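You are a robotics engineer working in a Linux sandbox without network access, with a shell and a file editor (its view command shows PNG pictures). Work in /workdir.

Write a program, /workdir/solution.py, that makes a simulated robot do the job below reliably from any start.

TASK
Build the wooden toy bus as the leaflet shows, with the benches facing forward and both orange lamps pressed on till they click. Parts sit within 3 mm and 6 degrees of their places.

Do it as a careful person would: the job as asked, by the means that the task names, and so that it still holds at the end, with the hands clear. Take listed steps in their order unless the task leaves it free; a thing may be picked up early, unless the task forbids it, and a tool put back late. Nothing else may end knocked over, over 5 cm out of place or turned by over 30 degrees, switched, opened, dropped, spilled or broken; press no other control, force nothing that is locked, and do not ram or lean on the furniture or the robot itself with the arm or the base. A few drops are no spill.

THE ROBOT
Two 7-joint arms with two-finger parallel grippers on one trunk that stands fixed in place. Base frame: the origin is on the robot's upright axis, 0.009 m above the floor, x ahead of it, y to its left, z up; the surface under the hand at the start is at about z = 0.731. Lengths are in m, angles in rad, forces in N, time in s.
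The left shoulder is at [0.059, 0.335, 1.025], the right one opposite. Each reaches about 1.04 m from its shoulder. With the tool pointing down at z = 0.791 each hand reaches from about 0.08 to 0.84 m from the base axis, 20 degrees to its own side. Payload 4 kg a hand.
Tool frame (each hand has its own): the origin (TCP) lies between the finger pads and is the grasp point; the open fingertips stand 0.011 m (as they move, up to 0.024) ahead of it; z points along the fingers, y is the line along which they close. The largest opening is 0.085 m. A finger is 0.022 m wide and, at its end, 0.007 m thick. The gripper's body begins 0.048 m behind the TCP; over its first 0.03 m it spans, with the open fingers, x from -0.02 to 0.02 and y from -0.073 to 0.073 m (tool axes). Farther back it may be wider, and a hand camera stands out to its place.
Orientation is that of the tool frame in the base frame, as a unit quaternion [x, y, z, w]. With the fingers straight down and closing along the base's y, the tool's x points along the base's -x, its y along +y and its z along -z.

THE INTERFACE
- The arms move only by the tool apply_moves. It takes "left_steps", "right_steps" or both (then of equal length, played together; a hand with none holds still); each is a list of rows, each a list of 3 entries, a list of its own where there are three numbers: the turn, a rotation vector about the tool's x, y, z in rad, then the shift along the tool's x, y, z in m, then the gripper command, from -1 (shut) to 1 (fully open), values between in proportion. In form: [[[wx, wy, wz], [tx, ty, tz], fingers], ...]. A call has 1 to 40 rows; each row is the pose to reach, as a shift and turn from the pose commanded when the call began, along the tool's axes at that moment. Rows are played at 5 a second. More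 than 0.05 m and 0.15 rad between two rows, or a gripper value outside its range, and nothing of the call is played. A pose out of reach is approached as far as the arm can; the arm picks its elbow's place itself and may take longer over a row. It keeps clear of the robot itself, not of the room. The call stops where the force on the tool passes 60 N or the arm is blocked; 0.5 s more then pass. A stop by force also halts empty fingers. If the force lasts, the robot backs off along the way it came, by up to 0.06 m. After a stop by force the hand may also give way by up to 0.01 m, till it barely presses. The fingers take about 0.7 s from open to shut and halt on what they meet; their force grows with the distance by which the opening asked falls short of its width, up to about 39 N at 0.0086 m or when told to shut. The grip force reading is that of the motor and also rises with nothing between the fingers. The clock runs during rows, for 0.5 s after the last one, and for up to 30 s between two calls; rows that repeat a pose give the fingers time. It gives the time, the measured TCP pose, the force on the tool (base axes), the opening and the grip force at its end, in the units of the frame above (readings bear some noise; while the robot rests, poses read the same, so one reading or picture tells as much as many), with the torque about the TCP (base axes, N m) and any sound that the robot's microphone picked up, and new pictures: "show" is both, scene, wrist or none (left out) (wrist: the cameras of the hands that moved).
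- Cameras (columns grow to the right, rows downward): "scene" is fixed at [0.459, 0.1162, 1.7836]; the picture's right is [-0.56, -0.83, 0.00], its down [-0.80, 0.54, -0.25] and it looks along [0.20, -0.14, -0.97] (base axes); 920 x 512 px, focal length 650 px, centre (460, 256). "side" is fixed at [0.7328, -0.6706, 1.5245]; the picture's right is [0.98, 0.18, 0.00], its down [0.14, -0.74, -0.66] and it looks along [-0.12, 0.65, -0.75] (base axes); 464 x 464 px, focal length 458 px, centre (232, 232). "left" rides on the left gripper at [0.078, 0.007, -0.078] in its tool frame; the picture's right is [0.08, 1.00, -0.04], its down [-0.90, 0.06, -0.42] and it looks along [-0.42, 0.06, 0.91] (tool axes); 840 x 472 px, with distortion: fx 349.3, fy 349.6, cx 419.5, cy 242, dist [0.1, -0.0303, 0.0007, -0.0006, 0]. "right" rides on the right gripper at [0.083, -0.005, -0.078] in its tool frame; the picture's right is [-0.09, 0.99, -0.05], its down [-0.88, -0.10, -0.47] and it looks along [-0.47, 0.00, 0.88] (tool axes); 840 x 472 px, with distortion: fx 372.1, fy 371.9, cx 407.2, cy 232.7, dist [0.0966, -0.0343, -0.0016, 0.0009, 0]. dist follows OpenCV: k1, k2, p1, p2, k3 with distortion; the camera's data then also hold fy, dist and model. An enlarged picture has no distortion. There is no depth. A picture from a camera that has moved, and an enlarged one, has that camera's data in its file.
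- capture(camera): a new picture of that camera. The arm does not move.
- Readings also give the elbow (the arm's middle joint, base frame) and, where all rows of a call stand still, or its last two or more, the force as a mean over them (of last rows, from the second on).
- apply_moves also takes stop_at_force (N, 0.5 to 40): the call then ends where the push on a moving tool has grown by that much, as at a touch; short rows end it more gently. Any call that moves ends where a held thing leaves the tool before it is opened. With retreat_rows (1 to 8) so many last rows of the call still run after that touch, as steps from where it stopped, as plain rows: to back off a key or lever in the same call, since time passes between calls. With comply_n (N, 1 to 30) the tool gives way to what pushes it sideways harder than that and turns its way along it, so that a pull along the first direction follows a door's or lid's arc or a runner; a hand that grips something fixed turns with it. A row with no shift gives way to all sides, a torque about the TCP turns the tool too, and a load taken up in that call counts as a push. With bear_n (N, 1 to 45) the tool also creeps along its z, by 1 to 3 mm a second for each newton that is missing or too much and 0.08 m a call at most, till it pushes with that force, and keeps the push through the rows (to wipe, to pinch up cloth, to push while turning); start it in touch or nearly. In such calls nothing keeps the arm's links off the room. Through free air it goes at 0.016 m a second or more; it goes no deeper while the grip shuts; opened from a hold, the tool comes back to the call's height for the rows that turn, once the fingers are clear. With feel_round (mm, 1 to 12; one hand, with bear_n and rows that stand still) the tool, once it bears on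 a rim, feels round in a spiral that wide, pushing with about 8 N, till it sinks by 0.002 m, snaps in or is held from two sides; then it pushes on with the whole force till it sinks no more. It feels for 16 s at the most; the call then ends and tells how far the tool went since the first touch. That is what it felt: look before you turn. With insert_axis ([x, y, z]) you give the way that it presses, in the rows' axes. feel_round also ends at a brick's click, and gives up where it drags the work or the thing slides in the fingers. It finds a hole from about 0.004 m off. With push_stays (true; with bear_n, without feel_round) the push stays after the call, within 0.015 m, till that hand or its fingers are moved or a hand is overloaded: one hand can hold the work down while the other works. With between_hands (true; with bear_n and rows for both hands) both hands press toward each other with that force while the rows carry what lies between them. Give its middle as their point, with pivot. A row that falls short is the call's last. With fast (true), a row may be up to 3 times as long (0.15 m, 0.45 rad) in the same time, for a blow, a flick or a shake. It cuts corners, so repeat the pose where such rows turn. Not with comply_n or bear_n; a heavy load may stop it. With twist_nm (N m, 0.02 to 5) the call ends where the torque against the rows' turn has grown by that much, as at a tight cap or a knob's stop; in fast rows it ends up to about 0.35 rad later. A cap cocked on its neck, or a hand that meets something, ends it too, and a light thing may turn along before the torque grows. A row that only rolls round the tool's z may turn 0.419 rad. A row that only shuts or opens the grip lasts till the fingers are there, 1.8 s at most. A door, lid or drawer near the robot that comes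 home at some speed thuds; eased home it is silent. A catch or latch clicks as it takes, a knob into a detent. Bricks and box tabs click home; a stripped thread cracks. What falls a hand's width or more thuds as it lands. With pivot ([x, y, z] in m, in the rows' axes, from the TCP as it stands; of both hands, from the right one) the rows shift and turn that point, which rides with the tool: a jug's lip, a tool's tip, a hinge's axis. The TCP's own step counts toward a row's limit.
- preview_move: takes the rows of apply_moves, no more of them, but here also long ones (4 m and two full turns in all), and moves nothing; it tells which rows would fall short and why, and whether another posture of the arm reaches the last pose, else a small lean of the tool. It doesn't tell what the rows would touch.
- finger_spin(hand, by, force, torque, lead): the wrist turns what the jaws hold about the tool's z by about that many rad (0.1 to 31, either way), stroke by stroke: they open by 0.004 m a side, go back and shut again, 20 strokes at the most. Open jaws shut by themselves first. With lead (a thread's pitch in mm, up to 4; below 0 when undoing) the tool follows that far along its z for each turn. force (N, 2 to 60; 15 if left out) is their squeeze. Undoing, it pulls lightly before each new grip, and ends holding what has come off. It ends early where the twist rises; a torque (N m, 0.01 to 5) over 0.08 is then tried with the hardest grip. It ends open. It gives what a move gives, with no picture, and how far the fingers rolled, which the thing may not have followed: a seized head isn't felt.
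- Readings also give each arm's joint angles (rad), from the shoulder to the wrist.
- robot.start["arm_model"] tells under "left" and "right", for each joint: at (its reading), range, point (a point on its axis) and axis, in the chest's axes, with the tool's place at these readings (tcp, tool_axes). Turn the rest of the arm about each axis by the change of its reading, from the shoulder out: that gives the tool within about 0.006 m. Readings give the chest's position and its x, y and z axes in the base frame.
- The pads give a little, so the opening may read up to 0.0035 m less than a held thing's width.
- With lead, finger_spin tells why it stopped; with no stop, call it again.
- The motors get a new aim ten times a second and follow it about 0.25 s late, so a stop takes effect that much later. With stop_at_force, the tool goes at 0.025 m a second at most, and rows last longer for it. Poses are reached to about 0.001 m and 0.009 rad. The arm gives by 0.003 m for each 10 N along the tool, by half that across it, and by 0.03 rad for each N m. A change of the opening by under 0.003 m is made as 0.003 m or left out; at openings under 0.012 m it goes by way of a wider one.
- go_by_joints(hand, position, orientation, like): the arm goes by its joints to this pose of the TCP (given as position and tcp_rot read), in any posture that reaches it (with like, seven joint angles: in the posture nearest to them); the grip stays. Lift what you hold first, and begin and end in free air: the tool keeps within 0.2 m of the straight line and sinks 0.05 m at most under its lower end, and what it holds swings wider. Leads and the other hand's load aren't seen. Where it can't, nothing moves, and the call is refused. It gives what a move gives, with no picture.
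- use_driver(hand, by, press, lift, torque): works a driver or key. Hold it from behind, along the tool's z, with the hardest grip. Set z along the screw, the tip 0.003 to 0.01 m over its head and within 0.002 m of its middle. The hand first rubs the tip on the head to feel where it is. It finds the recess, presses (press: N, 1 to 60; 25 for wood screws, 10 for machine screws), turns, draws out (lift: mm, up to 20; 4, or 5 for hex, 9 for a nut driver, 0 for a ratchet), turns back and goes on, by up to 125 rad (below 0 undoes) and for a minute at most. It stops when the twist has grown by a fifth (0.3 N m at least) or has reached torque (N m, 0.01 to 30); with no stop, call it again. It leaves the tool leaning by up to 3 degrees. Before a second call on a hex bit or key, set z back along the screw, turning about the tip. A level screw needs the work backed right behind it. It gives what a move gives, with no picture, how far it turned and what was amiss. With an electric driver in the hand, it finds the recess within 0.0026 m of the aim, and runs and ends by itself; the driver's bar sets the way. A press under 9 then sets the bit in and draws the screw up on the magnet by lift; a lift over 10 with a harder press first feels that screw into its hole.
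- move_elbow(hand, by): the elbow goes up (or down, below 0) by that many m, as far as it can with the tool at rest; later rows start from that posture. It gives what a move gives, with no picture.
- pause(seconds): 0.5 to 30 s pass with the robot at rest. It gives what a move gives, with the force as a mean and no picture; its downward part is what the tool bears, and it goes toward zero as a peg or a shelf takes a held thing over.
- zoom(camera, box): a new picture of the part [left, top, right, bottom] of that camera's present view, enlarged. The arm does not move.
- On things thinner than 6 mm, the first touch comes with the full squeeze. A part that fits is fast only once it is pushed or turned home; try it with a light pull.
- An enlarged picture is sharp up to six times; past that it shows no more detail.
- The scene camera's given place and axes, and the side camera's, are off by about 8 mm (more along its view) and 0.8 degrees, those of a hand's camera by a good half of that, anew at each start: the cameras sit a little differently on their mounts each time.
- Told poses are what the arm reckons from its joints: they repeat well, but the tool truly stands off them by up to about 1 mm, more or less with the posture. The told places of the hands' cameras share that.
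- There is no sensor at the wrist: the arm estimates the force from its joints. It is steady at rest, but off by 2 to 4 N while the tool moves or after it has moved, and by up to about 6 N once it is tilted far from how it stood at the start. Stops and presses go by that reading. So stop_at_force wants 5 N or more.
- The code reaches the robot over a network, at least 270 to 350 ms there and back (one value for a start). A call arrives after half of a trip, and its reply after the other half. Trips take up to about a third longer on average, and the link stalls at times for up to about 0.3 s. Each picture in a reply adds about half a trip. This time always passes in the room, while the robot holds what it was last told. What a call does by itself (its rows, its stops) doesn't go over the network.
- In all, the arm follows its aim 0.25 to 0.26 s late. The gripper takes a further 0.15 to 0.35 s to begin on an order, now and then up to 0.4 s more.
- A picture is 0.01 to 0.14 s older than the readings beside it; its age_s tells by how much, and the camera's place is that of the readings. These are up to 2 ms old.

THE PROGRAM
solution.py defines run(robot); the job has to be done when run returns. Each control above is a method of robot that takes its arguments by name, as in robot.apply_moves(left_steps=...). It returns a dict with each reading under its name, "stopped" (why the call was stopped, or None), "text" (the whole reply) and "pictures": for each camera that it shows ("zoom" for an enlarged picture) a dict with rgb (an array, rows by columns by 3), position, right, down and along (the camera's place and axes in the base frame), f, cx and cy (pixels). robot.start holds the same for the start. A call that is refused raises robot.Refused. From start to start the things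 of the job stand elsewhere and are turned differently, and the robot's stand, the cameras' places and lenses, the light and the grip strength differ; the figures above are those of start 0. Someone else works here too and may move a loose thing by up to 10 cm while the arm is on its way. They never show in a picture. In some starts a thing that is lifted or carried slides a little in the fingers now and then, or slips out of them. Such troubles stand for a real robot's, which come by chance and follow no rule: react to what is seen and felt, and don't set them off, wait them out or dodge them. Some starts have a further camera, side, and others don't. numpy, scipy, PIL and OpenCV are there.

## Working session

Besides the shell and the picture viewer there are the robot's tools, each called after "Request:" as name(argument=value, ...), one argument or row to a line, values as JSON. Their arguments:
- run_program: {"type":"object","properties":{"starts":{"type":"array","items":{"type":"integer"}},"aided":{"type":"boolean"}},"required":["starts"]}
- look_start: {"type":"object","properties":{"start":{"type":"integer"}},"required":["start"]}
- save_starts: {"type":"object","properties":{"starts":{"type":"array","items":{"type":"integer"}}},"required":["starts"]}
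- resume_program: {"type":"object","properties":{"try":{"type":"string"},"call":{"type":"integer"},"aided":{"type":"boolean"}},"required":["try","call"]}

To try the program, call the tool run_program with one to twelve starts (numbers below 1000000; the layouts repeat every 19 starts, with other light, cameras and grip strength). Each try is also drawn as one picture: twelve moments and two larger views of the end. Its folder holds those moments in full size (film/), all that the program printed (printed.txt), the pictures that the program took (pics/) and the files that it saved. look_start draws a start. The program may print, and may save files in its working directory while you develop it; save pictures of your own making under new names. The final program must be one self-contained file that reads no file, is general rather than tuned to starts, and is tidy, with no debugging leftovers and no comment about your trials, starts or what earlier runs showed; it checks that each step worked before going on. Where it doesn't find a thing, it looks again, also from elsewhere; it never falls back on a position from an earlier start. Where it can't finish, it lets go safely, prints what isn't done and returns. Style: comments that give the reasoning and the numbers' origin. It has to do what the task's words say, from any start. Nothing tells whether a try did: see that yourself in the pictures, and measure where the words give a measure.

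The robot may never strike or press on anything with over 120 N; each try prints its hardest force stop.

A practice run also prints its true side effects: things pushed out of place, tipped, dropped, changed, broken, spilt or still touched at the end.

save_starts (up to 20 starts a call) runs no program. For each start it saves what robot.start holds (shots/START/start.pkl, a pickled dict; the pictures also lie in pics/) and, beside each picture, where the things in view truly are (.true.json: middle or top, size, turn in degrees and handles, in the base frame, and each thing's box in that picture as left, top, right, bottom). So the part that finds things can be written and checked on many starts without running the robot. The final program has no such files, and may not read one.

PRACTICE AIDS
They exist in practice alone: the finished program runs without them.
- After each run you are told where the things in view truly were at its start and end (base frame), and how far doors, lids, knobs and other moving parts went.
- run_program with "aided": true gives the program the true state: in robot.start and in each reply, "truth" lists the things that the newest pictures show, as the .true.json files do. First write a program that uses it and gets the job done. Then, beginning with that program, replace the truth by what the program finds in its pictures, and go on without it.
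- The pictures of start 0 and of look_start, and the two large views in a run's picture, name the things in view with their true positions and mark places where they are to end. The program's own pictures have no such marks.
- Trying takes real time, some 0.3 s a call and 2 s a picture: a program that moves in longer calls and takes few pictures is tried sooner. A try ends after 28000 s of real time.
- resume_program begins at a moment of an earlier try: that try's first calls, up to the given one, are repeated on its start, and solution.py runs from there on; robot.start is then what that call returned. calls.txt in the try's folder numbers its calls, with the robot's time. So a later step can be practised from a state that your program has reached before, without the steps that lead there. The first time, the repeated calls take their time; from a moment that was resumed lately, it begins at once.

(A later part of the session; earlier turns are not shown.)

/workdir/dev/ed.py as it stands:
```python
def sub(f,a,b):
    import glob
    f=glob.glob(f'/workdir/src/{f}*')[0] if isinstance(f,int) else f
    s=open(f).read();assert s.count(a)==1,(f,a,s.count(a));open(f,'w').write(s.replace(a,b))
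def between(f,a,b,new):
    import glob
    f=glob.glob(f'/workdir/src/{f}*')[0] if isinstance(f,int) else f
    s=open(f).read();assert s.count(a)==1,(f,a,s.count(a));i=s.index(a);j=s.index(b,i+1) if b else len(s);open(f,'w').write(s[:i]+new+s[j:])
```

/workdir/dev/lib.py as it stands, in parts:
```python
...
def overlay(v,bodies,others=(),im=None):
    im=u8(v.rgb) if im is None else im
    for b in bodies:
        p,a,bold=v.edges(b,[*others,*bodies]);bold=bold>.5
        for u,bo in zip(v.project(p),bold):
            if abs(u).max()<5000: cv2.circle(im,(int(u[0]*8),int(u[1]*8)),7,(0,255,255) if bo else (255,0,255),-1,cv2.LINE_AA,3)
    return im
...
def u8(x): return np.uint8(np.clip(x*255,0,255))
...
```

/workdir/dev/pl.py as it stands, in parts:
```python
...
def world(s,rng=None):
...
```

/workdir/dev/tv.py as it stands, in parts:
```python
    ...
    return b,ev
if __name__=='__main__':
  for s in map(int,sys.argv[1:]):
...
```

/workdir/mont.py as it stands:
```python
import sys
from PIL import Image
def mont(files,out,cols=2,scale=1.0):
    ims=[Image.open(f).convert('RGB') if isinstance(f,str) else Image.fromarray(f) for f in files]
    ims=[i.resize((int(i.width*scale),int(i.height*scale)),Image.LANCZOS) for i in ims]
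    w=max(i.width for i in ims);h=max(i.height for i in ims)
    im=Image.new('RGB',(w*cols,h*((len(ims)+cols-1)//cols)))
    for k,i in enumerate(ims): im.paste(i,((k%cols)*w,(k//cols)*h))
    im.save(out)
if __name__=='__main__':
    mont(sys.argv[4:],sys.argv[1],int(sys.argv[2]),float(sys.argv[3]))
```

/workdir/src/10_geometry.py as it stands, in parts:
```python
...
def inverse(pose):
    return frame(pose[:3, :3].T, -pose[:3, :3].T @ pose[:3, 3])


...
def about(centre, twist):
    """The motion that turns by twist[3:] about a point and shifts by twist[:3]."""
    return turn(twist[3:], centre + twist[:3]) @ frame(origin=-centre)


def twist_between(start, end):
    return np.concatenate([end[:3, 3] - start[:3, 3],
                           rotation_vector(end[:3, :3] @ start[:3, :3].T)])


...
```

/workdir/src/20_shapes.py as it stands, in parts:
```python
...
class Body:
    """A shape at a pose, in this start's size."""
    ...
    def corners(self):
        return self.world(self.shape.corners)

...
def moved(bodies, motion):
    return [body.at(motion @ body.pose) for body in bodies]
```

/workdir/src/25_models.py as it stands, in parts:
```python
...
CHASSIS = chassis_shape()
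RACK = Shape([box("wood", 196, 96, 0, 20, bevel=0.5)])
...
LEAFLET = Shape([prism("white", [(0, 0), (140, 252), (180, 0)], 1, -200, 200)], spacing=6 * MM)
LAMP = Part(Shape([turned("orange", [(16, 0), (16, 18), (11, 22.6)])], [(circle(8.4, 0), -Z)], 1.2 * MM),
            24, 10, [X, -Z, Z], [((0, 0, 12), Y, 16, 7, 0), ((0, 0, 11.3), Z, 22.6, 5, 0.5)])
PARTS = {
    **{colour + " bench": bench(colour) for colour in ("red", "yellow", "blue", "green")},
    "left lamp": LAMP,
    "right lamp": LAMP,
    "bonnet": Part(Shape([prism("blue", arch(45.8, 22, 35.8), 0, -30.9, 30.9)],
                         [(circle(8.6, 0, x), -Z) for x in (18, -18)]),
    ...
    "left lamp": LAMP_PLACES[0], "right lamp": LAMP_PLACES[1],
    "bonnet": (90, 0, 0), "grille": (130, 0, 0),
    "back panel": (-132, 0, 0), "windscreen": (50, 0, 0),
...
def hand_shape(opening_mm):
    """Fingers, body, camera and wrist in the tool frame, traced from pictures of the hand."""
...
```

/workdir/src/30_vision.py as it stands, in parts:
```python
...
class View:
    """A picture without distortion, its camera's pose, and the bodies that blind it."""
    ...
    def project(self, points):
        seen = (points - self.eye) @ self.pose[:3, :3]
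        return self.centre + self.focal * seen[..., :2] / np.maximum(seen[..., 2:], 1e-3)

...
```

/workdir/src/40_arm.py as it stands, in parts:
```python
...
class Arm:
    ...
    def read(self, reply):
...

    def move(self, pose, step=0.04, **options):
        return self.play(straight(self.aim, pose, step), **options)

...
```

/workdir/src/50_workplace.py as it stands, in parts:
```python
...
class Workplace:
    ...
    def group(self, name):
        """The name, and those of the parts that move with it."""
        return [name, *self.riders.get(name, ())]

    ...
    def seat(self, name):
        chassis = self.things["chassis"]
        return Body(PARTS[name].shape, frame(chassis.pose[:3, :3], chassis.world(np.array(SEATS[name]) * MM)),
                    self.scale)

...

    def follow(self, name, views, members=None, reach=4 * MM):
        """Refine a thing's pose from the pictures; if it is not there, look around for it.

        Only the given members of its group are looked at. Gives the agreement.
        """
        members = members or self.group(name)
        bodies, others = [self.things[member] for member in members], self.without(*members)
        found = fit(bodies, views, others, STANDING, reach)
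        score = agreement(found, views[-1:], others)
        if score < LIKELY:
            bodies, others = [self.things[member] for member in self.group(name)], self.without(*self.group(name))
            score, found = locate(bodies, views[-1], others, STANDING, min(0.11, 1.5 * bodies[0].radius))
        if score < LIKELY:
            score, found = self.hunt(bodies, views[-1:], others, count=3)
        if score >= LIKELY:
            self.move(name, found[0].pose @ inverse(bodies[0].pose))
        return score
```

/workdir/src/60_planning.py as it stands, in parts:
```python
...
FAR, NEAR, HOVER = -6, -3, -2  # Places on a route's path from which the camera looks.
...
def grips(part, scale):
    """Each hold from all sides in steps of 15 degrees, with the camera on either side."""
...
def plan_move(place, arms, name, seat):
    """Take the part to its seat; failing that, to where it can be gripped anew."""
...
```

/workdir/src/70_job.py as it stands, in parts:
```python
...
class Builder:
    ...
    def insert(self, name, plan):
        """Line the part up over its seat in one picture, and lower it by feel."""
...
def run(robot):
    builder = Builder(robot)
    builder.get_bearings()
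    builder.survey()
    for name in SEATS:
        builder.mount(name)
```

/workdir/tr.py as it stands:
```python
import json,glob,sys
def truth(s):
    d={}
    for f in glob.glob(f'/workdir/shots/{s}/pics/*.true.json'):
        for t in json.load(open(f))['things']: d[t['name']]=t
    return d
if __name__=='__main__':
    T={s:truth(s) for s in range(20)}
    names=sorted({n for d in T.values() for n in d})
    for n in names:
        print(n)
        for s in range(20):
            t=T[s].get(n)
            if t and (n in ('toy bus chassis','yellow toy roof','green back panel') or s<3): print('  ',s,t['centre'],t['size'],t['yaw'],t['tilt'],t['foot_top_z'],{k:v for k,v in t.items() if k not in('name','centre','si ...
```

```bash
cd /workdir; wc runs/010_start8/printed.txt; head -c 16000 runs/010_start8/printed.txt
```

```text
  578  5741 32249 runs/010_start8/printed.txt
[17 61s] calib 7 0.9886 [568.1   2.4 778. ] 0.7345 [0.7, 0.8, 0.83, 0.84, 0.8, 0.81, 0.82]
[23 71s]  follow chassis [ 0.1 -0.  -0.1 -1.6 -0.5  0.6] 0.70 #1
[23 71s] find yellow bench 0.66 [480.8 -47.6 757.2] #2
[23 71s] find left lamp 0.67 [ 755.7 -205.2  742.3] #3
[23 71s] find right lamp 0.66 [ 518.8 -168.7  742.3] #4
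[23 71s] survey done 22s
[23 71s] plan green bench left 1.0 w9 o25 lean 15/15  1s
[27 94s]  sight 0.93 #5
[27 94s] plan green bench left 0.8 w9 o25 lean 15/15  0s
[30 100s]   guarded True [-0.  -0.3 -0.7  1.4  2.5 -0.7] [ 1.7 -0.3  2.4]
[33 106s]  picked width 8.8 8.9
[36 113s]  grip [-0.1 -0.2 -0.   2.5  5.5 -2.3] 0.91 #6
[36 113s]  follow chassis [ 0.5  0.2 -0.1  2.5 -0.3 -0.1] 0.86 #7
[39 116s]  grip [-0.  -0.  -0.1  0.7 -2.8  1.5] 0.90 #8
[39 116s]  follow chassis [-0.  -0.2 -0.1  1.6  0.3  0.1] 0.82 #9
[40 120s]   guarded True [-0.2  0.1  0.2 -3.2 -3.8  1.8] [ 1.4 -0.9  3.1]
[46 127s]  follow chassis [-0.1  0.1 -0.1  0.4 -0.3 -0.1] 0.82 #10
[46 127s]  INSPECT green bench [-0.2  0.2  0.5 -2.9  0.8  3.9] 0.92
[46 127s] plan red bench right 0.4 w9 o25 lean 0/0  1s
[51 141s]  sight 0.94 #11
[51 141s] plan red bench right 0.1 w9 o25 lean 0/0  0s
[54 148s]   guarded True [-0.3 -0.2 -0.4 -0.1  1.8 -3.2] [-0.7 -1.2  1.8]
[57 154s]  picked width 8.8 8.9
[60 158s]  grip [ 0.1  0.3  0.1 -0.9  1.3 -0.1] 0.82 #12
[60 158s]  follow chassis [-0.3  0.1  0.5 -1.6  0.6 -1.3] 0.74 #13
[63 162s]  grip [ 0.2 -0.2 -0.1  0.  -1.4 -2.2] 0.78 #14
[63 162s]  follow chassis [ 0.1  0.2  0.  -1.9  0.5 -0.4] 0.79 #15
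[64 166s]   guarded True [-0.2 -0.2  0.4  2.2 -1.9  4.5] [-1.5  0.2  0.4]
[70 172s]  follow chassis [-0.1 -0.3  0.1  0.4  0.7  0.4] 0.74 #16
[70 172s]  INSPECT red bench [-0.6 -0.3 -0.2 -2.5  8.6 -2.4] 0.80
[70 172s] plan blue bench left 0.2 w9 o25 lean 0/0  1s
[75 188s]  sight 0.91 #17
[75 188s] plan blue bench left 0.0 w9 o25 lean 0/0  0s
[78 194s]   guarded True [ 0.1 -0.1  0.  -4.2 -0.5 -3.2] [ 0.1 -0.6  1.6]
[81 201s]  picked width 8.8 8.9
[84 204s]  grip [ 0.3  0.1 -0.1  2.1 -7.9 -2. ] 0.89 #18
[84 204s]  follow chassis [ 0.1 -0.5 -0.3  0.  -0.6  0. ] 0.79 #19
[87 207s]  grip [-0.   0.  -0.6 -1.1  5.3 -0.7] 0.88 #20
[87 207s]  follow chassis [-0.1  0.1 -0.1 -0.4  0.2 -0.2] 0.82 #21
[88 211s]   guarded True [ 0.1 -0.3  0.8  0.1  4.3  2.6] [ 1.3 -1.1  2.8]
[94 218s]  follow chassis [-0.3 -0.1 -0.1 -0.1  0.3  0. ] 0.79 #22
[94 218s]  INSPECT blue bench [ 0.  -0.4  0.3 -4.6  4.4  5.1] 0.91
[94 218s] plan yellow bench left 0.1 w9 o25 lean 0/0  1s
[98 225s]  sight 0.92 #23
[98 225s] plan yellow bench left 0.1 w9 o25 lean 0/0  0s
[101 232s]   guarded True [-0.8  0.2 -0.3  0.1  0.2 -1. ] [ 0.9 -0.5  1.1]
[104 238s]  picked width 8.8 8.9
[107 242s]  grip [ 0.4 -0.2  0.6  0.3  0.1 -1.2] 0.87 #24
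[107 242s]  follow chassis [ 0.3 -0.1 -0.2 -0.4 -0.4  0.5] 0.78 #25
[110 246s]  grip [ 0.1  0.1 -0.3 -1.2  1.3 -1.3] 0.87 #26
[110 246s]  follow chassis [-0.1  0.  -0.1  0.4  0.1 -0.5] 0.78 #27
[111 250s]   guarded True [-0.  -0.3  0.8  0.4 -1.8  4.3] [ 0.9 -0.5  2.4]
[117 256s]  follow chassis [-0.1 -0.5 -0.1  0.4  0.2  0. ] 0.75 #28
[117 256s]  INSPECT yellow bench [ 0.1 -0.2  0.4 -2.2 11.8 -2.3] 0.90
[117 256s] plan left lamp right 3.5 w16 o32 lean 0/0 RELAY 16s
[122 286s]  sight 0.87 #29
[122 286s] plan left lamp right 3.1 w16 o32 lean 0/0 RELAY 15s
[125 307s]   guarded True [ 0.1  0.  -0.3 -0.   0.   3.8] [-1.3 -1.3  1.3]
[128 314s]  picked width 15.6 15.8
[131 320s]  grip [-0.3  0.  -0.1 -0.1  1.6 -0.1] 0.52 #30
[132 323s]   guarded True [ 0.1  0.4  0.6 -2.2  1.5  1.5] [0.7 1.  2.6]
[135 329s] plan left lamp right 2.3 w16 o32 lean 30/60  1s
[139 333s]  sight 0.88 #31
[139 333s] plan left lamp right 2.3 w16 o32 lean 30/60  1s
Looking again: the left lamp is not where it was.
[148 344s]  follow chassis [ 0.2  0.2 -0.1 -1.9  0.7  3. ] 0.69 #32
[148 344s]  follow rack [ 0.  -0.2  0.3  0.3  1.2 -3.9] 0.73 #33
[148 344s] find left lamp 0.70 [ 434.6 -252.8  742.3] #34
[148 344s] survey done 11s
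[148 344s] plan left lamp right 3.2 w16 o32 lean 0/0 RELAY 19s
[152 373s]  sight 0.88 #35
[152 373s] plan left lamp right 2.8 w16 o32 lean 0/0 RELAY 28s
[155 408s]   guarded True [-0.3 -0.3 -0.2  0.9  1.8 -6.1] [-1.4 -0.3  1.2]
[158 415s]  picked width 15.2 15.8
[161 419s]  grip [-0.2 -0.   0.2  0.2  6.  -0.1] 0.53 #36
[162 422s]   guarded True [ 0.1  0.2 -0.2  2.6  1.5  4. ] [ 0.  -1.9  2.6]
[165 428s] plan left lamp right 2.3 w16 o32 lean 30/60  1s
[169 432s]  sight 0.88 #37
[169 432s] plan left lamp right 2.3 w16 o32 lean 30/60  1s
[172 442s]   guarded True [-0.   0.6 -0.1 -1.9 -1.3 -0.6] [0.5 0.9 3.2]
[175 448s]  picked width 15.2 15.8
[178 459s]  grip [-0.2  0.1  0.  -0.5 -2.5  0. ] 0.68 #38
[178 459s]  follow chassis [ 0.6 -0.2  0.2  0.8 -0.6 -2.9] 0.86 #39
[181 462s]  grip [ 0.1  0.3  0.2 -1.1 -5.9 -0. ] 0.81 #40
[181 462s]  follow chassis [ 0.   0.1  0.1  0.9 -0.6 -0.2] 0.83 #41
[182 466s]   guarded True [ 0.2  0.2  0.9 -1.7  3.6  0.8] [-1.9  0.2  5.6]
[188 473s]  follow chassis [-0.3  0.4  0.  -0.1 -0.2  0. ] 0.85 #42
[188 473s]  INSPECT left lamp [  0.2  -0.1   1.5   2.    4.9 -14. ] 0.84
[193 489s]   > apply_moves {'bear_n': 8} right joints allow a turn about the tool's z of: [3.491, -3.665]
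[193 489s]   guarded True [  0.8   0.6 -13.6   6.5  -3.2   4.1] [-1.4  0.5  8. ]
press 8 [0.8 0.6 1.4] [-1.4  0.5  8. ]
[194 492s]   > apply_moves {'bear_n': 15} right joints allow a turn about the tool's z of: [3.491, -3.84]
[194 492s]   guarded True [ 0.3  0.6 -0.2  2.5 -3.7 -0. ] [-2.3  0.5 14.8]
press 15 [1.1 1.2 1.2] [-2.3  0.5 14.8]
[195 495s]   > apply_moves {'bear_n': 25} right joints allow a turn about the tool's z of: [3.491, -3.84] / heard: snap
[195 495s]   guarded True [-0.2  1.6 -1.   2.2 -1.7  2. ] [-8.5 -2.6 24.9]
press 25 [0.9 2.8 0.2] [-8.5 -2.6 24.9]
[196 498s]   > apply_moves {'bear_n': 35} right joints allow a turn about the tool's z of: [3.491, -3.84]
[196 498s]   guarded True [ 0.4  2.1 -0.3 -0.2  2.  -4. ] [-12.   -2.   34.6]
press 35 [ 1.3  4.9 -0.1] [-12.   -2.   34.6]
[197 501s]   > apply_moves {'bear_n': 45} right joints allow a turn about the tool's z of: [3.491, -3.84]
[197 501s]   guarded True [ 0.   1.2  0.1  2.5 -3.7 -2. ] [-13.4  -2.4  44.4]
press 45 [1.3 6.1 0. ] [-13.4  -2.4  44.4]
[198 503s] plan right lamp right 2.3 w16 o32 lean 30/60  1s
[202 511s]  sight 0.88 #43
[202 511s] plan right lamp right 2.2 w16 o32 lean 30/60  1s
[205 518s]   > apply_moves {'stop_at_force': 10} right joints allow a turn about the tool's z of: [2.443, -5.934] / stopped in row 8 (right hand): the force on the tool changed by as much as was asked; the commanded pose now lies on the row's line, as far along as the tool got
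[205 518s]   guarded False [ -1.5 -10.7  -0.3 -13.6   9.2  -0.9] [-0.6  0.3  3.7]
Looking again: the fingers met something at the right lamp.
[212 524s]  follow chassis [-0.2 -1.6 -0.1 -1.6  0.5  3.8] 0.67 #44
[212 524s]  follow rack [-0.   0.1  0.3  0.7  1.3  1.8] 0.75 #45
[212 524s] survey done 11s
[212 524s] plan right lamp right 2.4 w16 o32 lean 30/60  1s
[216 533s]  sight 0.89 #46
[216 533s] plan right lamp right 2.2 w16 o32 lean 30/60  1s
[219 540s]   guarded True [ 0.1  0.3 -0.4 -2.7  1.   3.7] [-0.9 -0.2  2.6]
[222 547s]  picked width 15.6 15.8
[222 547s] REFUSED go_by_joints it found no way there; nothing moved
[226 561s]  grip [-0.   0.   0.   0.   1.8  0.1] 0.64 #47
[226 561s]  follow chassis [ 0.7  0.2 -0.   0.8 -0.2 -3.5] 0.84 #48
[229 565s]  grip [ 0.3  0.   0.   0.  -7.4  0.2] 0.66 #49
[229 565s]  follow chassis [-0.1  0.1  0.1  1.3  0.1  0.4] 0.85 #50
[230 568s]   guarded True [ 0.   0.4  1.6 -3.1  1.6  0.2] [-1.3  0.5  4.9]
[236 576s]  follow chassis [-0.1 -0.8 -0.   0.2 -0.3  0.1] 0.82 #51
[236 576s]  INSPECT right lamp [  0.1   0.7   0.4 -19.6 -16.1 -13. ] 0.85
[241 588s]   > apply_moves {'bear_n': 8} right joints allow a turn about the tool's z of: [3.665, -4.014]
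[241 588s]   guarded True [  1.1   1.2 -13.3   2.6  -3.6  -1.8] [-4.  -2.   8.5]
press 8 [1.1 1.2 1.7] [-4.  -2.   8.5]
[242 590s]   > apply_moves {'bear_n': 15} right joints allow a turn about the tool's z of: [3.665, -4.014]
[242 590s]   guarded True [ 0.2  0.5 -0.2  2.3 -1.7  0. ] [-4.7 -2.  14.6]
press 15 [1.3 1.7 1.5] [-4.7 -2.  14.6]
[243 593s]   > apply_moves {'bear_n': 25} right joints allow a turn about the tool's z of: [3.665, -4.014] / heard: snap
[243 593s]   guarded True [-0.4  0.7 -1.1  2.   0.3  0. ] [-7.8 -2.7 25. ]
press 25 [0.9 2.4 0.4] [-7.8 -2.7 25. ]
[244 596s]   > apply_moves {'bear_n': 35} right joints allow a turn about the tool's z of: [3.665, -4.014]
[244 596s]   guarded True [-0.1  1.6 -0.2  2.3 -1.7  2. ] [-9.6 -1.1 35.1]
press 35 [0.8 4.  0.2] [-9.6 -1.1 35.1]
[245 599s]   > apply_moves {'bear_n': 45} right joints allow a turn about the tool's z of: [3.665, -4.014]
[245 599s]   guarded True [ 0.   1.5  0.   4.3 -1.4  0. ] [-13.5  -0.7  43.5]
press 45 [0.8 5.5 0.2] [-13.5  -0.7  43.5]
[246 601s] plan bonnet right 0.5 w61 o66 lean 0/0  1s
[250 609s]  sight 0.88 #52
[250 609s] plan bonnet right 0.5 w61 o66 lean 0/0  0s
[253 616s]   guarded True [ 0.2 -0.8 -0.3  0.1  2.   2.5] [-1.6 -0.2  0.7]
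[256 622s]  picked width 61.2 61.1
[259 625s]  grip [-0.6  0.2  0.2 -0.6  3.9  0.6] 0.94 #53
[259 625s]  follow chassis [-0.6 -1.7  0.5 -0.5 -0.4  1.9] 0.73 #54
[262 629s]  grip [ 0.2 -0.2 -0.  -0.8  6.   1. ] 0.94 #55
[262 629s]  follow chassis [ 0.1  0.1 -0.1 -0.  -0.2  1. ] 0.62 #56
[263 632s]   guarded True [-0.1 -0.1 -0.   3.6  0.8  2.6] [-0.6 -0.6  0.2]
[269 640s]  follow chassis [ 0.1 -0.1  0.3 -0.7  0.6 -1.8] 0.73 #57
[269 640s]  INSPECT bonnet [-0.3 -0.5 -0.4 -2.7 16.3  2.2] 0.88
[269 640s] plan grille left 1.5 w45 o61 lean 0/0  0s
[273 653s]  follow rack [-0.8 -3.4 -0.7 -0.6 -1.7 10.5] 0.88 #58
[274 653s]  sight 0.56 #59
[274 653s] plan grille left 1.1 w45 o61 lean 0/0  0s
[277 660s]   guarded True [ 0.8  0.9 -0.2  0.7 -1.1  5. ] [1.  0.8 1.4]
[280 666s]  picked width 45.5 45.5
[283 672s]  grip [ -1.7  -0.1   0.5  -0.3 -12.9   0.2] 0.77 #60
[283 672s]  follow chassis [-0.3 -0.6 -0.2  0.2 -0.2  2.8] 0.80 #61
[286 675s]  grip [-0.6  0.   0.3 -0.4  3.5  0.3] 0.70 #62
[286 675s]  follow chassis [ 0.  -0.  -0.1  0.2  0.  -1.2] 0.78 #63
[287 679s]   guarded True [-0.1  0.  -0.4  5.9 -0.4  2.7] [-1.1  0.7  2. ]
[293 686s]  follow chassis [-0.2  1.1 -0.3  0.4 -0.3  0.9] 0.78 #64
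[293 686s]  INSPECT grille [-0.3  0.8 -0.2 18.5 16.  -8. ] 0.59
[293 686s] plan back panel left 0.2 w8 o24 lean 0/0  1s
[296 695s]  follow rack [ 0.8  0.2 -0.3 -0.7 -1.4  1.9] 0.85 #65
[297 695s]  sight 0.96 #66
[297 695s] plan back panel left 0.0 w8 o24 lean 0/0  0s
[300 702s]   guarded True [ 0.   0.2 -0.2 -0.2  1.1 -1.8] [-0.8  1.   2.8]
[303 708s]  picked width 7.9 7.9
[306 725s]  grip [ 0.  -0.   0.3 -0.1  4.  -1.5] 0.93 #67
[306 725s]  follow chassis [ 0.7 -0.1  0.2  1.2 -0.  -1.7] 0.83 #68
[309 729s]  grip [-0.1 -0.2 -0.1 -0.8  0.2 -1.5] 0.93 #69
[309 729s]  follow chassis [ 0.  -0.4 -0.3  1.3 -0.2  0.2] 0.82 #70
[310 733s]   guarded True [ 0.2 -0.3 -0.2 -2.7  1.  -2. ] [ 1.4 -0.9 -1.1]
[316 740s]  follow chassis [ 0.3 -0.2 -1.2  1.  -0.3 -0.3] 0.82 #71
[316 740s]  INSPECT back panel [ 1.9 -2.2 -4.  -1.9 -8.7 -1.1] 0.91
[316 740s] plan windscreen left 0.6 w8 o13 lean 0/0  1s
[319 760s]  follow rack [-0.6  0.1 -0.1 -0.4 -0.   0.7] 0.85 #72
[320 760s]  sight 0.95 #73
[320 760s] plan windscreen left 0.6 w8 o13 lean 0/0  0s
[323 766s]   guarded True [ 0.1 -0.1 -0.1 -3.4  1.3  3.8] [ 0.1 -0.5  3.9]
[326 773s]  picked width 7.9 7.9
[329 789s]  grip [ 0.5 -0.1  0.3  1.   1.  -2.5] 0.94 #74
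[329 789s]  follow chassis [ 0.3  3.6 -0.9  0.9  0.2 -1.2] 0.50 #75
[332 793s]  grip [-0.1 -0.   0.1 -0.  -1.8 -0.4] 0.94 #76
[332 793s]  follow chassis [0. 0. 0. 0. 0. 0.] 0.31 #77
Looking again: the bus is not where it was.
[339 815s]  follow chassis [0. 0. 0. 0. 0. 0.] 0.37 #78
[339 815s]  follow rack [-0.1  2.4 -0.2 -0.7  0.8 -1.5] 0.68 #79
[339 815s] find windscreen 0.36  #80
[339 815s] survey done 45s
[341 838s] find windscreen 0.38  #81
[343 843s] find windscreen 0.15  #82
[345 849s] find windscreen 0.22  #83
[347 854s] find windscreen 0.25  #84
[349 861s] find windscreen 0.22  #85
[351 866s] find windscreen 0.29  #86
[354 875s] find windscreen 0.21  #87
[356 880s] find windscreen 0.35  #88
[358 886s] find windscreen 0.27  #89
[360 891s] find windscreen 0.21  #90
Looking again: the windscreen is nowhere to be seen.
[366 898s]  follow chassis [0. 0. 0. 0. 0. 0.] 0.37 #91
[366 898s]  follow rack [-0.   0.1 -0.2 -0.2  0.8  0.6] 0.68 #92
[366 898s] find windscreen 0.34  #93
[366 898s] survey done 28s
[368 921s] find windscreen 0.34  #94
[370 926s] find windscreen 0.16  #95
[372 932s] find windscreen 0.23  #96
[374 938s] find windscreen 0.23  #97
[376 948s] find windscreen 0.18  #98
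[378 954s] find windscreen 0.23  #99
[381 964s] find windscreen 0.21  #100
[383 970s] find windscreen 0.25  #101
[385 977s] find windscreen 0.28  #102
[387 983s] find windscreen 0.21  #103
Looking again: the windscreen is nowhere to be seen.
[393 990s]  follow chassis [0. 0. 0. 0. 0. 0.] 0.37 #104
[393 990s]  follow rack [-0.  -0.  -0.2 -0.2  0.7 -0.5] 0.68 #105
[393 990s] find windscreen 0.37  #106
[393 990s] survey done 31s
[395 1015s] find windscreen 0.37  #107
[397 1022s] find windscreen 0.40  #108
[399 1030s] find windscreen 0.26  #109
[401 1036s] find windscreen 0.21  #110
[403 1044s] find windscreen 0.19  #111
[405 1049s] find windscreen 0.28  #112
[408 1060s] find windscreen 0.22  #113
[410 1066s] find windscreen 0.34  #114
[412 1072s] find windscreen 0.27  #115
[414 1078s] find windscreen 0.24  #116
Looking again: the windscreen is nowhere to be seen.
[420 1084s]  follow chassis [0. 0. 0. 0. 0. 0.] 0.37 #117
[420 1084s]  follow rack [-0.   0.  -0.2 -0.1  0.7  0.3] 0.69 #118
[420 1084s] find windscreen 0.38  #119
[420 1084s] survey done 28s
[422 1108s] find windscreen 0.36  #120
[424 1115s] find windscreen 0.15  #121
[426 1121s] find windscreen 0.23  #122
[428 1128s] find windscreen 0.38  #123
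[430 1136s] find windscreen 0.18  #124
[432 1142s] find windscreen 0.28  #125
[435 1152s] find windscreen 0.22  #126
[437 1158s] find windscreen 0.21  #127
[439 1165s] find windscreen 0.27  #128
[441 1171s] find windscreen 0.22  #129
Looking again: the windscreen is nowhere to be seen.
[447 1178s]  follow chassis [0. 0. 0. 0. 0. 0.] 0.37 #130
[447 1178s]  follow rack [-0.  -0.  -0.2 -0.   0.6  0.2] 0.69 #131
[447 1178s] find windscreen 0.38  #132
[447 1178s] survey done 30s
[449 1204s] find windscreen 0.35  #133
[451 1211s] find windscreen 0.15  #134
[453 1217s] find windscreen 0.42  #135
[455 1224s] find windscreen 0.41  #136
[457 1232s] find windscreen 0.18  #137
[459 1237s] find windscreen 0.28  #138
[462 1247s] find windscreen 0.22  #139
[464 1253s] find windscreen 0.30  #140
[466 1260s] find windscreen 0.27  #141
[468 1266s] find windscreen 0.23  #142
Looking again: the windscreen is nowhere to be seen.
[474 1274s]  follow chassis [0. 0. 0. 0. 0. 0.] 0.37 #143
[474 1274s]  follow rack [-0.  -0.  -0.3  0.1  0.5 -0. ] 0.68 #144
[474 1274s] find windscreen 0.34  #145
[474 1274s] survey done 31s
[474 1274s] plan roof left 0.5 w49 o65 lean 15/0  2s
[476 1304s]   > apply_moves {} left joints allow a turn about the tool's z of: [4.189, -2.618] / heard: thud
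[478 1304s]  sight 0.74 #146
[478 1304s] plan roof left 0.4 w49 o65 lean 15/0  0s
[481 1313s]   > apply_moves {'stop_at_force': 10} left joints allow a turn about the tool's z of: [4.189, -2.618] / stopped in row 18 (left hand): the force on the tool changed by as much as was asked; the commanded pose now lies on the row's line, as far along as the tool got
[481 1313s]   guarded False [-0.2 -1.1 13.4  6.8  1.8 -2.1] [ 0.  -0.6  3.3]
Looking again: the fingers met something at the roof.
[488 1321s]  follow chassis [0. 0. 0. 0. 0. 0.] 0.37 #147
[488 1321s]  follow rack [-0.1 -0.  -0.2 -0.1  0.6  0.9] 0.68 #148
[488 1321s] find windscreen 0.38  #149
[488 1321s] survey done 29s
[488 1321s] plan roof left 0.6 w49 o65 lean 15/0  0s
[492 1348s]  sight 0.75 #150
[492 1348s] plan roof left 0.4 w49 o65 lean 15
```

```bash
cd /workdir && cat > dev/sn.py <<'EOF'
from lib import *
def mk(L):
    out=[]
    for n,p,s in L:
        sh={'chassis':CHASSIS,'rack':RACK,'leaflet':LEAFLET}.get(n) or (PARTS[n].shape if n in PARTS else hand_shape(round(abs(n)*1e3)))
        b=Body(sh,p,s);b.name=n;out.append(b)
    return out
def load(run):
    S={}
    with open(glob.glob(f'/workdir/runs/{run}*/snaps.pkl')[0],'rb') as f:
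        while 1:
            try: d=pickle.load(f);S[d['k']]=d
            except EOFError: return S
def get(d):
    v=View(np.float32(cv2.imdecode(d['jpg'],1)[...,::-1]/255),d['pose'],d['f'],d['c'],mk(d['blinds']))
    return v,mk(d['bodies']),mk(d['others'])
def crop(v,B,O,size=500,m=1.3,draw=True,label=''):
    if B:
        p=np.clip(v.project(np.vstack([b.corners() for b in B])),0,v.size);c=(p.min(0)+p.max(0))/2;h=np.maximum(np.ptp(p,axis=0),20)*m/2
    else: c=v.size/2;h=v.size/2
    h=np.minimum(h,v.size/2);W=np.array([size,int(size*.7)]);k=(W/2/h).min()
    M=np.array([[k,0,W[0]/2-k*c[0]],[0,k,W[1]/2-k*c[1]]])
    v2=View(cv2.warpAffine(v.rgb,M,tuple(W),flags=cv2.INTER_CUBIC),v.pose,v.focal*k,M@[*v.centre,1],v.blinds)
    im=overlay(v2,B,O) if draw else u8(v2.rgb)
    cv2.putText(im,label,(3,14),0,.5,(255,255,255),1,cv2.LINE_AA);return im
def sheet(ims,cols=2,out='/tmp/o.png'):
    ims=ims+[ims[0]*0]*(-len(ims)%cols)
    cv2.imwrite(out,np.vstack([np.hstack(ims[i:i+cols]) for i in range(0,len(ims),cols)])[...,::-1])
if __name__=='__main__':
    S=load(sys.argv[1]);ims=[];cols=int(sys.argv[2])
    for a in sys.argv[3:]:
        d=S[int(a.rstrip('rw'))];v,B,O=get(d);ims.append(crop(v,B,O,1200//cols if cols>1 else 900,4 if 'w' in a else 1.3,'r' not in a,a+' '+d['tag']))
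    sheet(ims,cols)
EOF
python3 dev/sn.py 010 2 71 75 77 78
```

```text
(no output)
```

View /tmp/o.png

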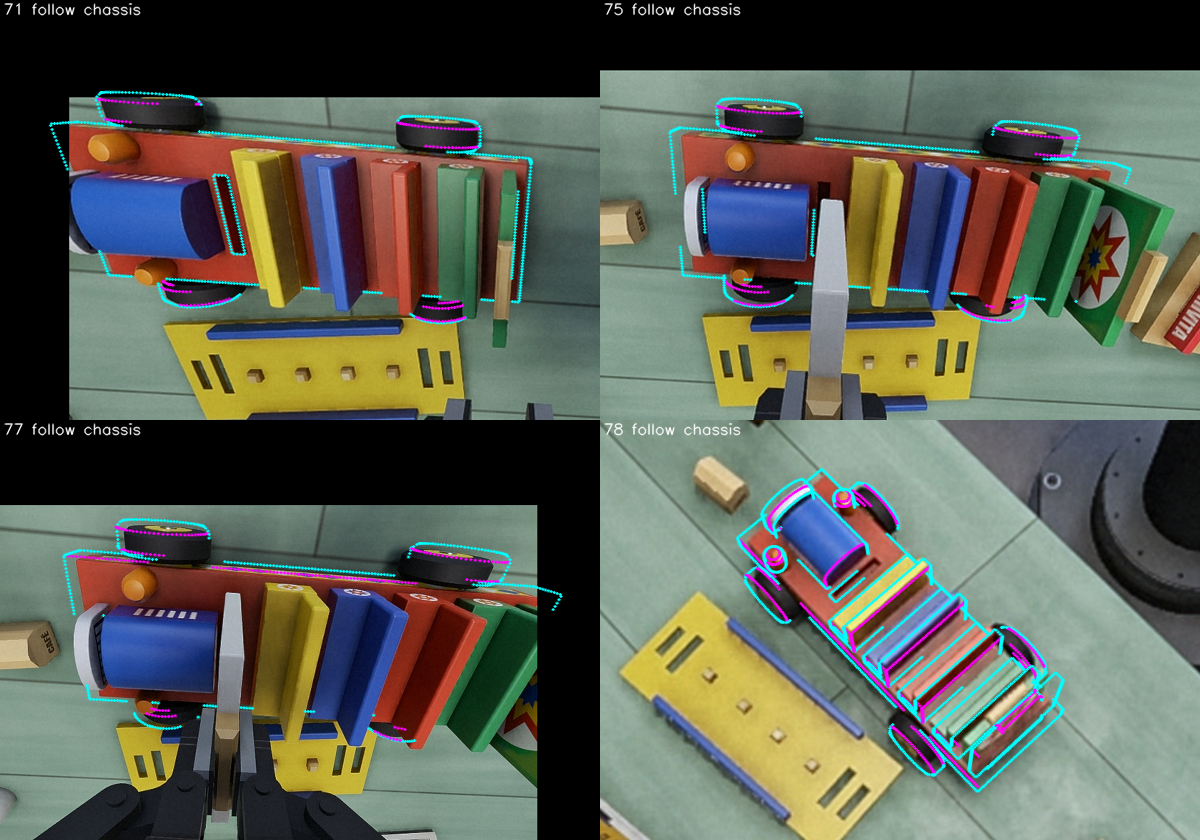

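```bash
cd /workdir && python3 - <<'EOF'
import sys;sys.path.insert(0,'dev')
from sn import *
S=load('010')
print([(k,float(np.linalg.det(S[k]['bodies'][0][1])-1)) for k in (7,39,57,64,71,75)])
EOF
ls -l --time-style=full-iso runs/010_start8/pics | awk '{print $7,$9}' | grep png | sed -n '1,200p' | awk 'NR%8==1' | cut -c1-8,19- | tr '\n' ';'; echo; for d in runs/006*; do ls -l --time-style=full-iso $d/pics | awk '{print $7}' | sort | sed -n '2p;$p' | cut -c1-8 | tr '\n' ' '; echo; done; tail -c 11000 runs/010_start8/printed.txt | grep -v "find windscreen\|follow rack\|survey done" | cut -c1-170 | head -90; du -sh runs/010*; df -h . | tail -1
```

```text
[(7, 3.552713678800501e-15), (39, 4.959971322548995e-09), (57, 9.763188579836601e-05), (64, 0.002639409367009238), (71, 0.07376393333692688), (75, 0.23801651184998662)]
00:00:00 000_left.png;00:00:00 015_zoom.png;00:00:00 033_zoom.png;00:00:00 067_zoom.png;00:00:00 097_zoom.png;00:00:00 126_zoom.png;00:00:00 162_zoom.png;00:00:00 180_zoom.png;00:00:00 214_zoom.png;00:00:00 246_zoom.png;00:00:00 266_zoom.png;00:00:00 301_zoom.png;00:00:00 330_zoom.png;00:00:00 359_zoom.png;00:00:00 383_zoom.png;00:00:00 397_zoom.png;00:00:00 412_zoom.png;00:00:00 428_zoom.png;00:00:00 442_zoom.png;00:00:00 459_zoom.png;00:00:00 472_zoom.png;00:00:00 490_zoom.png;00:00:00 503_zoom.png;00:00:00 520_zoom.png;00:00:00 533_zoom.png;
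00:00:00 00:00:00 
00:00:00 00:00:00 
00:00:00 00:00:00 
00:00:00 00:00:00 
00:00:00 00:00:00 
00:00:00 00:00:00 
00:00:00 00:00:00 
00:00:00 00:00:00 
00:00:00 00:00:00 
00:00:00 00:00:00 
um 0.51 [525.8  26.  750.8] #199
[627 1846s] find drum 0.23 [525.8  26.  750.8] #200
[629 1856s] find drum 0.67 [643.1 247.7 750.8] #201
Looking again: no grip can take the drum.
[635 1862s]  follow chassis [0. 0. 0. 0. 0. 0.] 0.37 #202
[635 1862s] find drum 0.36  #205
[637 1888s] find drum 0.33  #206
[639 1896s] find drum 0.32  #207
[641 1905s] find drum 0.26  #208
[643 1914s] find drum 0.32  #209
[645 1922s] find drum 0.31  #210
[647 1929s] find drum 0.30  #211
[650 1940s] find drum 0.38  #212
[652 1948s] find drum 0.33  #213
[654 1956s] find drum 0.69 [643.  247.6 750.8] #214
Looking again: no grip can take the drum.
[660 1963s]  follow chassis [0. 0. 0. 0. 0. 0.] 0.37 #215
[660 1963s] find drum 0.36  #218
[662 1989s] find drum 0.34  #219
[664 1997s] find drum 0.30  #220
[666 2007s] find drum 0.24  #221
[668 2016s] find drum 0.31  #222
[670 2025s] find drum 0.34  #223
[672 2032s] find drum 0.32  #224
[675 2044s] find drum 0.42  #225
[677 2050s] find drum 0.23  #226
[679 2060s] find drum 0.67 [642.8 247.3 750.8] #227
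Looking again: no grip can take the drum.
[685 2066s]  follow chassis [0. 0. 0. 0. 0. 0.] 0.37 #228
[685 2066s] find drum 0.35  #231
[687 2092s] find drum 0.34  #232
[689 2100s] find drum 0.38  #233
[691 2110s] find drum 0.27  #234
[693 2119s] find drum 0.32  #235
[695 2128s] find drum 0.31  #236
[697 2134s] find drum 0.30  #237
[700 2146s] find drum 0.59 [525.3  26.5 750.8] #238
[702 2152s] find drum 0.23 [525.3  26.5 750.8] #239
[704 2161s] find drum 0.69 [608.  253.1 750.8] #240
Looking again: no grip can take the drum.
[710 2168s]  follow chassis [0. 0. 0. 0. 0. 0.] 0.37 #241
[710 2168s] find drum 0.40  #244
[710 2168s] plan trunk right 0.5 w47 o63 lean 0/0  0s
[712 2194s]   > apply_moves {} right joints allow a turn about the tool's z of: [2.443, -5.76] / heard: thud
[714 2194s]  sight 0.82 #245
[714 2194s] plan trunk right 0.3 w47 o63 lean 0/0  0s
[717 2200s]   guarded True [-0.4  0.2 -0.5  1.3  1.5 -0.5] [-1.9 -0.8 -0.3]
[720 2208s]  picked width 47.5 47.5
[723 2211s]  grip [-0.2  0.1  0.4 -0.7 -6.1  0. ] 0.82 #246
[723 2211s]  follow roof [0. 0. 0. 0. 0. 0.] 0.70 #247
[726 2216s]  grip [-0.1 -0.  -0.2 -0.2  7.9 -0.3] 0.86 #248
[726 2216s]  follow roof [0. 0. 0. 0. 0. 0.] 0.53 #249
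[727 2219s]   guarded True [  0.8   2.3 -12.4  -0.1  -3.4  -2.6] [-0.9 -0.5  1.4]
[733 2227s]  follow roof [0. 0. 0. 0. 0. 0.] 0.70 #250
[733 2227s]  INSPECT trunk [  -1.8   -5.5   -0.5 -196.4   76.1   55.2] 0.24
[733 2227s] plan bale right 0.4 w43 o51 lean 0/0  0s
[737 2245s]  sight 0.82 #251
[737 2245s] plan bale right 0.5 w43 o51 lean 0/0  0s
[740 2252s]   guarded True [-0.3  0.2  0.   1.9  0.4  1.1] [-1.   0.6  2.2]
[743 2258s]  picked width 42.9 42.5
[746 2274s]  grip [-0.4  0.2  0.7  0.4 -5.3  0. ] 0.78 #252
[746 2274s]  follow roof [0. 0. 0. 0. 0. 0.] 0.72 #253
[749 2278s]  grip [ 0.1  0.2 -0.1 -0.6  5.4  0.7] 0.78 #254
[749 2278s]  follow roof [0. 0. 0. 0. 0. 0.] 0.60 #255
[750 2281s]   guarded True [  0.3   1.4 -12.1  -1.3   4.9  -1.8] [-1.1 -0.7  2. ]
[756 2289s]  follow roof [0. 0. 0. 0. 0. 0.] 0.70 #256
[756 2289s]  INSPECT bale [  -2.9   -3.3   -1.3 -138.5   50.2   57.6] 0.23
[756 2289s] plan churn right 0.3 w30 o46 lean 15/0  0s
[760 2294s]  sight 0.84 #257
[760 2294s] plan churn right 0.3 w30 o46 lean 15/0  0s
[763 2300s]   > apply_moves {'stop_at_force': 10} right joints allow a turn about the tool's z of: [0.873, -6.109] / stopped in row 5 (right hand): the force on the tool 
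[763 2300s]   guarded False [  7.7 -25.1  31.7   1.4   3.7  51.6] [-2.3  1.   5. ]
Looking again: the fingers met something at the churn.
[770 2309s]  follow chassis [0. 0. 0. 0. 0. 0.] 0.32 #258
[770 2309s] find drum 0.85 [ 517.5 -374.6  750.8] #261
[770 2309s] plan churn right 0.5 w30 o46 lean 15/0  0s
[774 2334s]  sight 0.85 #262
[774 2334s] plan churn right 0.3 w30 o46 lean 15/0  0s
[777 2341s]   guarded True [-0.3 -0.  -0.3  0.9  0.2 -0.2] [-1.3  0.   1.7]
[780 2347s]  picked width 29.7 29.7
[783 2351s]  grip [-0.1  0.1  0.9 -0.2 -2.1 -0.1] 0.47 #263
[783 2351s]  follow roof [0. 0. 0. 0. 0. 0.] 0.73 #264
[786 2354s]  grip [ 0.1 -0.  -0.4 -0.2  3.6  0.1] 0.53 #265
[786 2354s]  follow roof [0. 0. 0. 0. 0. 0.] 0.72 #266
[787 2358s]   guarded True [ -0.8   1.9 -11.7   1.7  -4.   -1.4] [-1.7  0.9  2.6]
[793 2366s]  follow roof [0. 0. 0. 0. 0. 0.] 0.73 #267
[793 2366s]  INSPECT churn [   4.2    0.2   -0.3  -10.4 -122.9  -13.1] 0.18
[793 2366s] plan ladder left 0.6 w8 o24 lean 14/0  1s
[798 2380s]  sight 0.57 #269
[798 2380s] plan ladder left 0.4 w8 o24 lean 14/0  0s
295M	runs/010_start8
/dev/vda        252G  2.6G   79G   4% /
```

```bash
cd /workdir && python3 dev/sn.py 010 4 29w 30w 31w 35w 36w 37w 38w 40w 59 60 64 && python3 - <<'EOF'
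import cv2,numpy as np
a=cv2.imread('/tmp/o.png');b=cv2.imread('/workdir/runs/010_start8/pics/141_zoom.png');print(b.shape);a[-210:,-300:]=cv2.resize(b,(300,210));cv2.imwrite('/tmp/o.png',a)
EOF
```

```text
[ WARN:0@0.030] global loadsave.cpp:275 findDecoder imread_('/workdir/runs/010_start8/pics/141_zoom.png'): can't open/read file: check file path/integrity
Traceback (most recent call last):
  File "<stdin>", line 2, in <module>
AttributeError: 'NoneType' object has no attribute 'shape'
```

View /tmp/o.png

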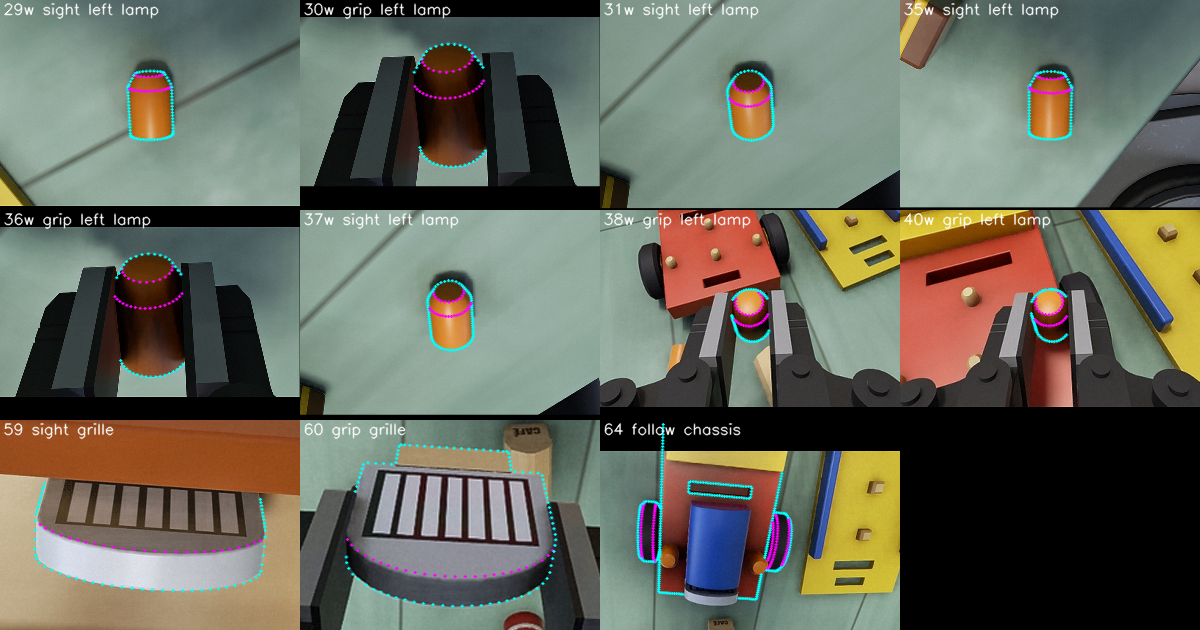

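```bash
cd /workdir
python3 - <<'EOF'
exec(open('dev/ed.py').read())
sub(25,'''    "bonnet": (90, 0, 0), "grille": (130, 0, 0),''','''    "grille": (130, 0, 0), "bonnet": (90, 0, 0),''')
between(50,'    def move(self','    def follow','''    def move(self, name, old, new):
        """Move a thing and its riders as one of them has moved, from one pose to the other."""
        motion = about(old[:3, 3], twist_between(old, new))
        for member in self.group(name):
            self.things[member], = moved([self.things[member]], motion)

''')
sub(50,'self.move(name, found[0].pose @ inverse(bodies[0].pose))','self.move(name, bodies[0].pose, found[0].pose)')
EOF
cat > dev/pf.py <<'EOF'
from pl import *
from sn import load,get
import cProfile,pstats
w,arms=world(8);d=load('010')[29];v,B,O=get(d)
w.things={b.name if b.name!='left lamp' else 'right lamp':b for b in O};w.things['left lamp']=B[0];w.table=d['table'];w.scale=B[0].scale
grips(LAMP,w.scale);print(len(grips(LAMP,w.scale)))
cProfile.run("P=plan_move(w,arms,'left lamp',w.seat('left lamp'))",'/tmp/prof');pstats.Stats('/tmp/prof').sort_stats('cumtime').print_stats(14)
EOF
python3 dev/pf.py | cut -c1-150 | grep -v '^$' & python3 dev/pl.py 12 15; wait; python3 - <<'EOF'
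from tr import truth
import numpy as np
for s in range(19):
    T=truth(s);o=[]
    for n,t in T.items():
        c=np.array(t['centre']);d=min(np.hypot(c[0]-.059,c[1]-y) for y in(.335,-.335))
        if d>.83:o.append(f'{n} {c[:2].round(2)} {d:.2f} yaw {t["yaw"]:.0f}')
    if o:print(s,o)
EOF
```

```text
576
Mon Jan  4 21:18:12 2027    /tmp/prof
         12331831 function calls (12318301 primitive calls) in 18.623 seconds
   Ordered by: cumulative time
   List reduced from 219 to 14 due to restriction <14>
   ncalls  tottime  percall  cumtime  percall filename:lineno(function)
        1    0.000    0.000   18.624   18.624 {built-in method builtins.exec}
        1    0.001    0.001   18.624   18.624 <string>:1(<module>)
        1    0.003    0.003   18.623   18.623 /workdir/src/60_planning.py:175(plan_move)
      748    0.004    0.000   18.122    0.024 /workdir/src/60_planning.py:117(route)
  686/590    0.013    0.000   18.121    0.031 /workdir/src/60_planning.py:79(cheapest)
     2350    0.008    0.000   18.099    0.008 /workdir/src/60_planning.py:119(<lambda>)
     2350    0.043    0.000   18.091    0.008 /workdir/src/60_planning.py:124(trace)
    10646    0.146    0.000    8.153    0.001 /workdir/src/60_planning.py:53(room)
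    17188    3.961    0.000    7.626    0.000 /workdir/src/60_planning.py:41(gaps)
     1168    0.484    0.000    5.891    0.005 /workdir/src/40_arm.py:57(postures)
    42460    2.316    0.000    4.979    0.000 /workdir/src/40_arm.py:41(forward)
7737/1195    0.010    0.000    4.054    0.003 {built-in method builtins.all}
     7802    0.009    0.000    4.052    0.001 /workdir/src/60_planning.py:143(<genexpr>)
     6542    0.016    0.000    4.029    0.001 /workdir/src/60_planning.py:62(passable)
12 25 FAIL no grip can take the red bench | left lamp: r3.3 w22 15/0 RELAY 12s | right lamp: r2.9 w15 30/60 1s | bonnet: l1.6 w44 15/15 1s | windscreen: l1.6 w8 15/15 1s | ladder: l1.0 w48 0/0 1s
15 33 left lamp: r2.9 w16 30/60 1s | right lamp: r3.0 w16 0/0 RELAY 15s | FAIL there is no way to bring the grille to its seat | windscreen: l1.1 w8 0/0 1s | bale: r1.0 w42 15/15 0s | sign: l1.2 w8 15/15 0s
0 ['blue toy bonnet [0.93 0.21] 0.88 yaw 135']
6 ['green toy bench [0.88 0.04] 0.88 yaw -68']
```

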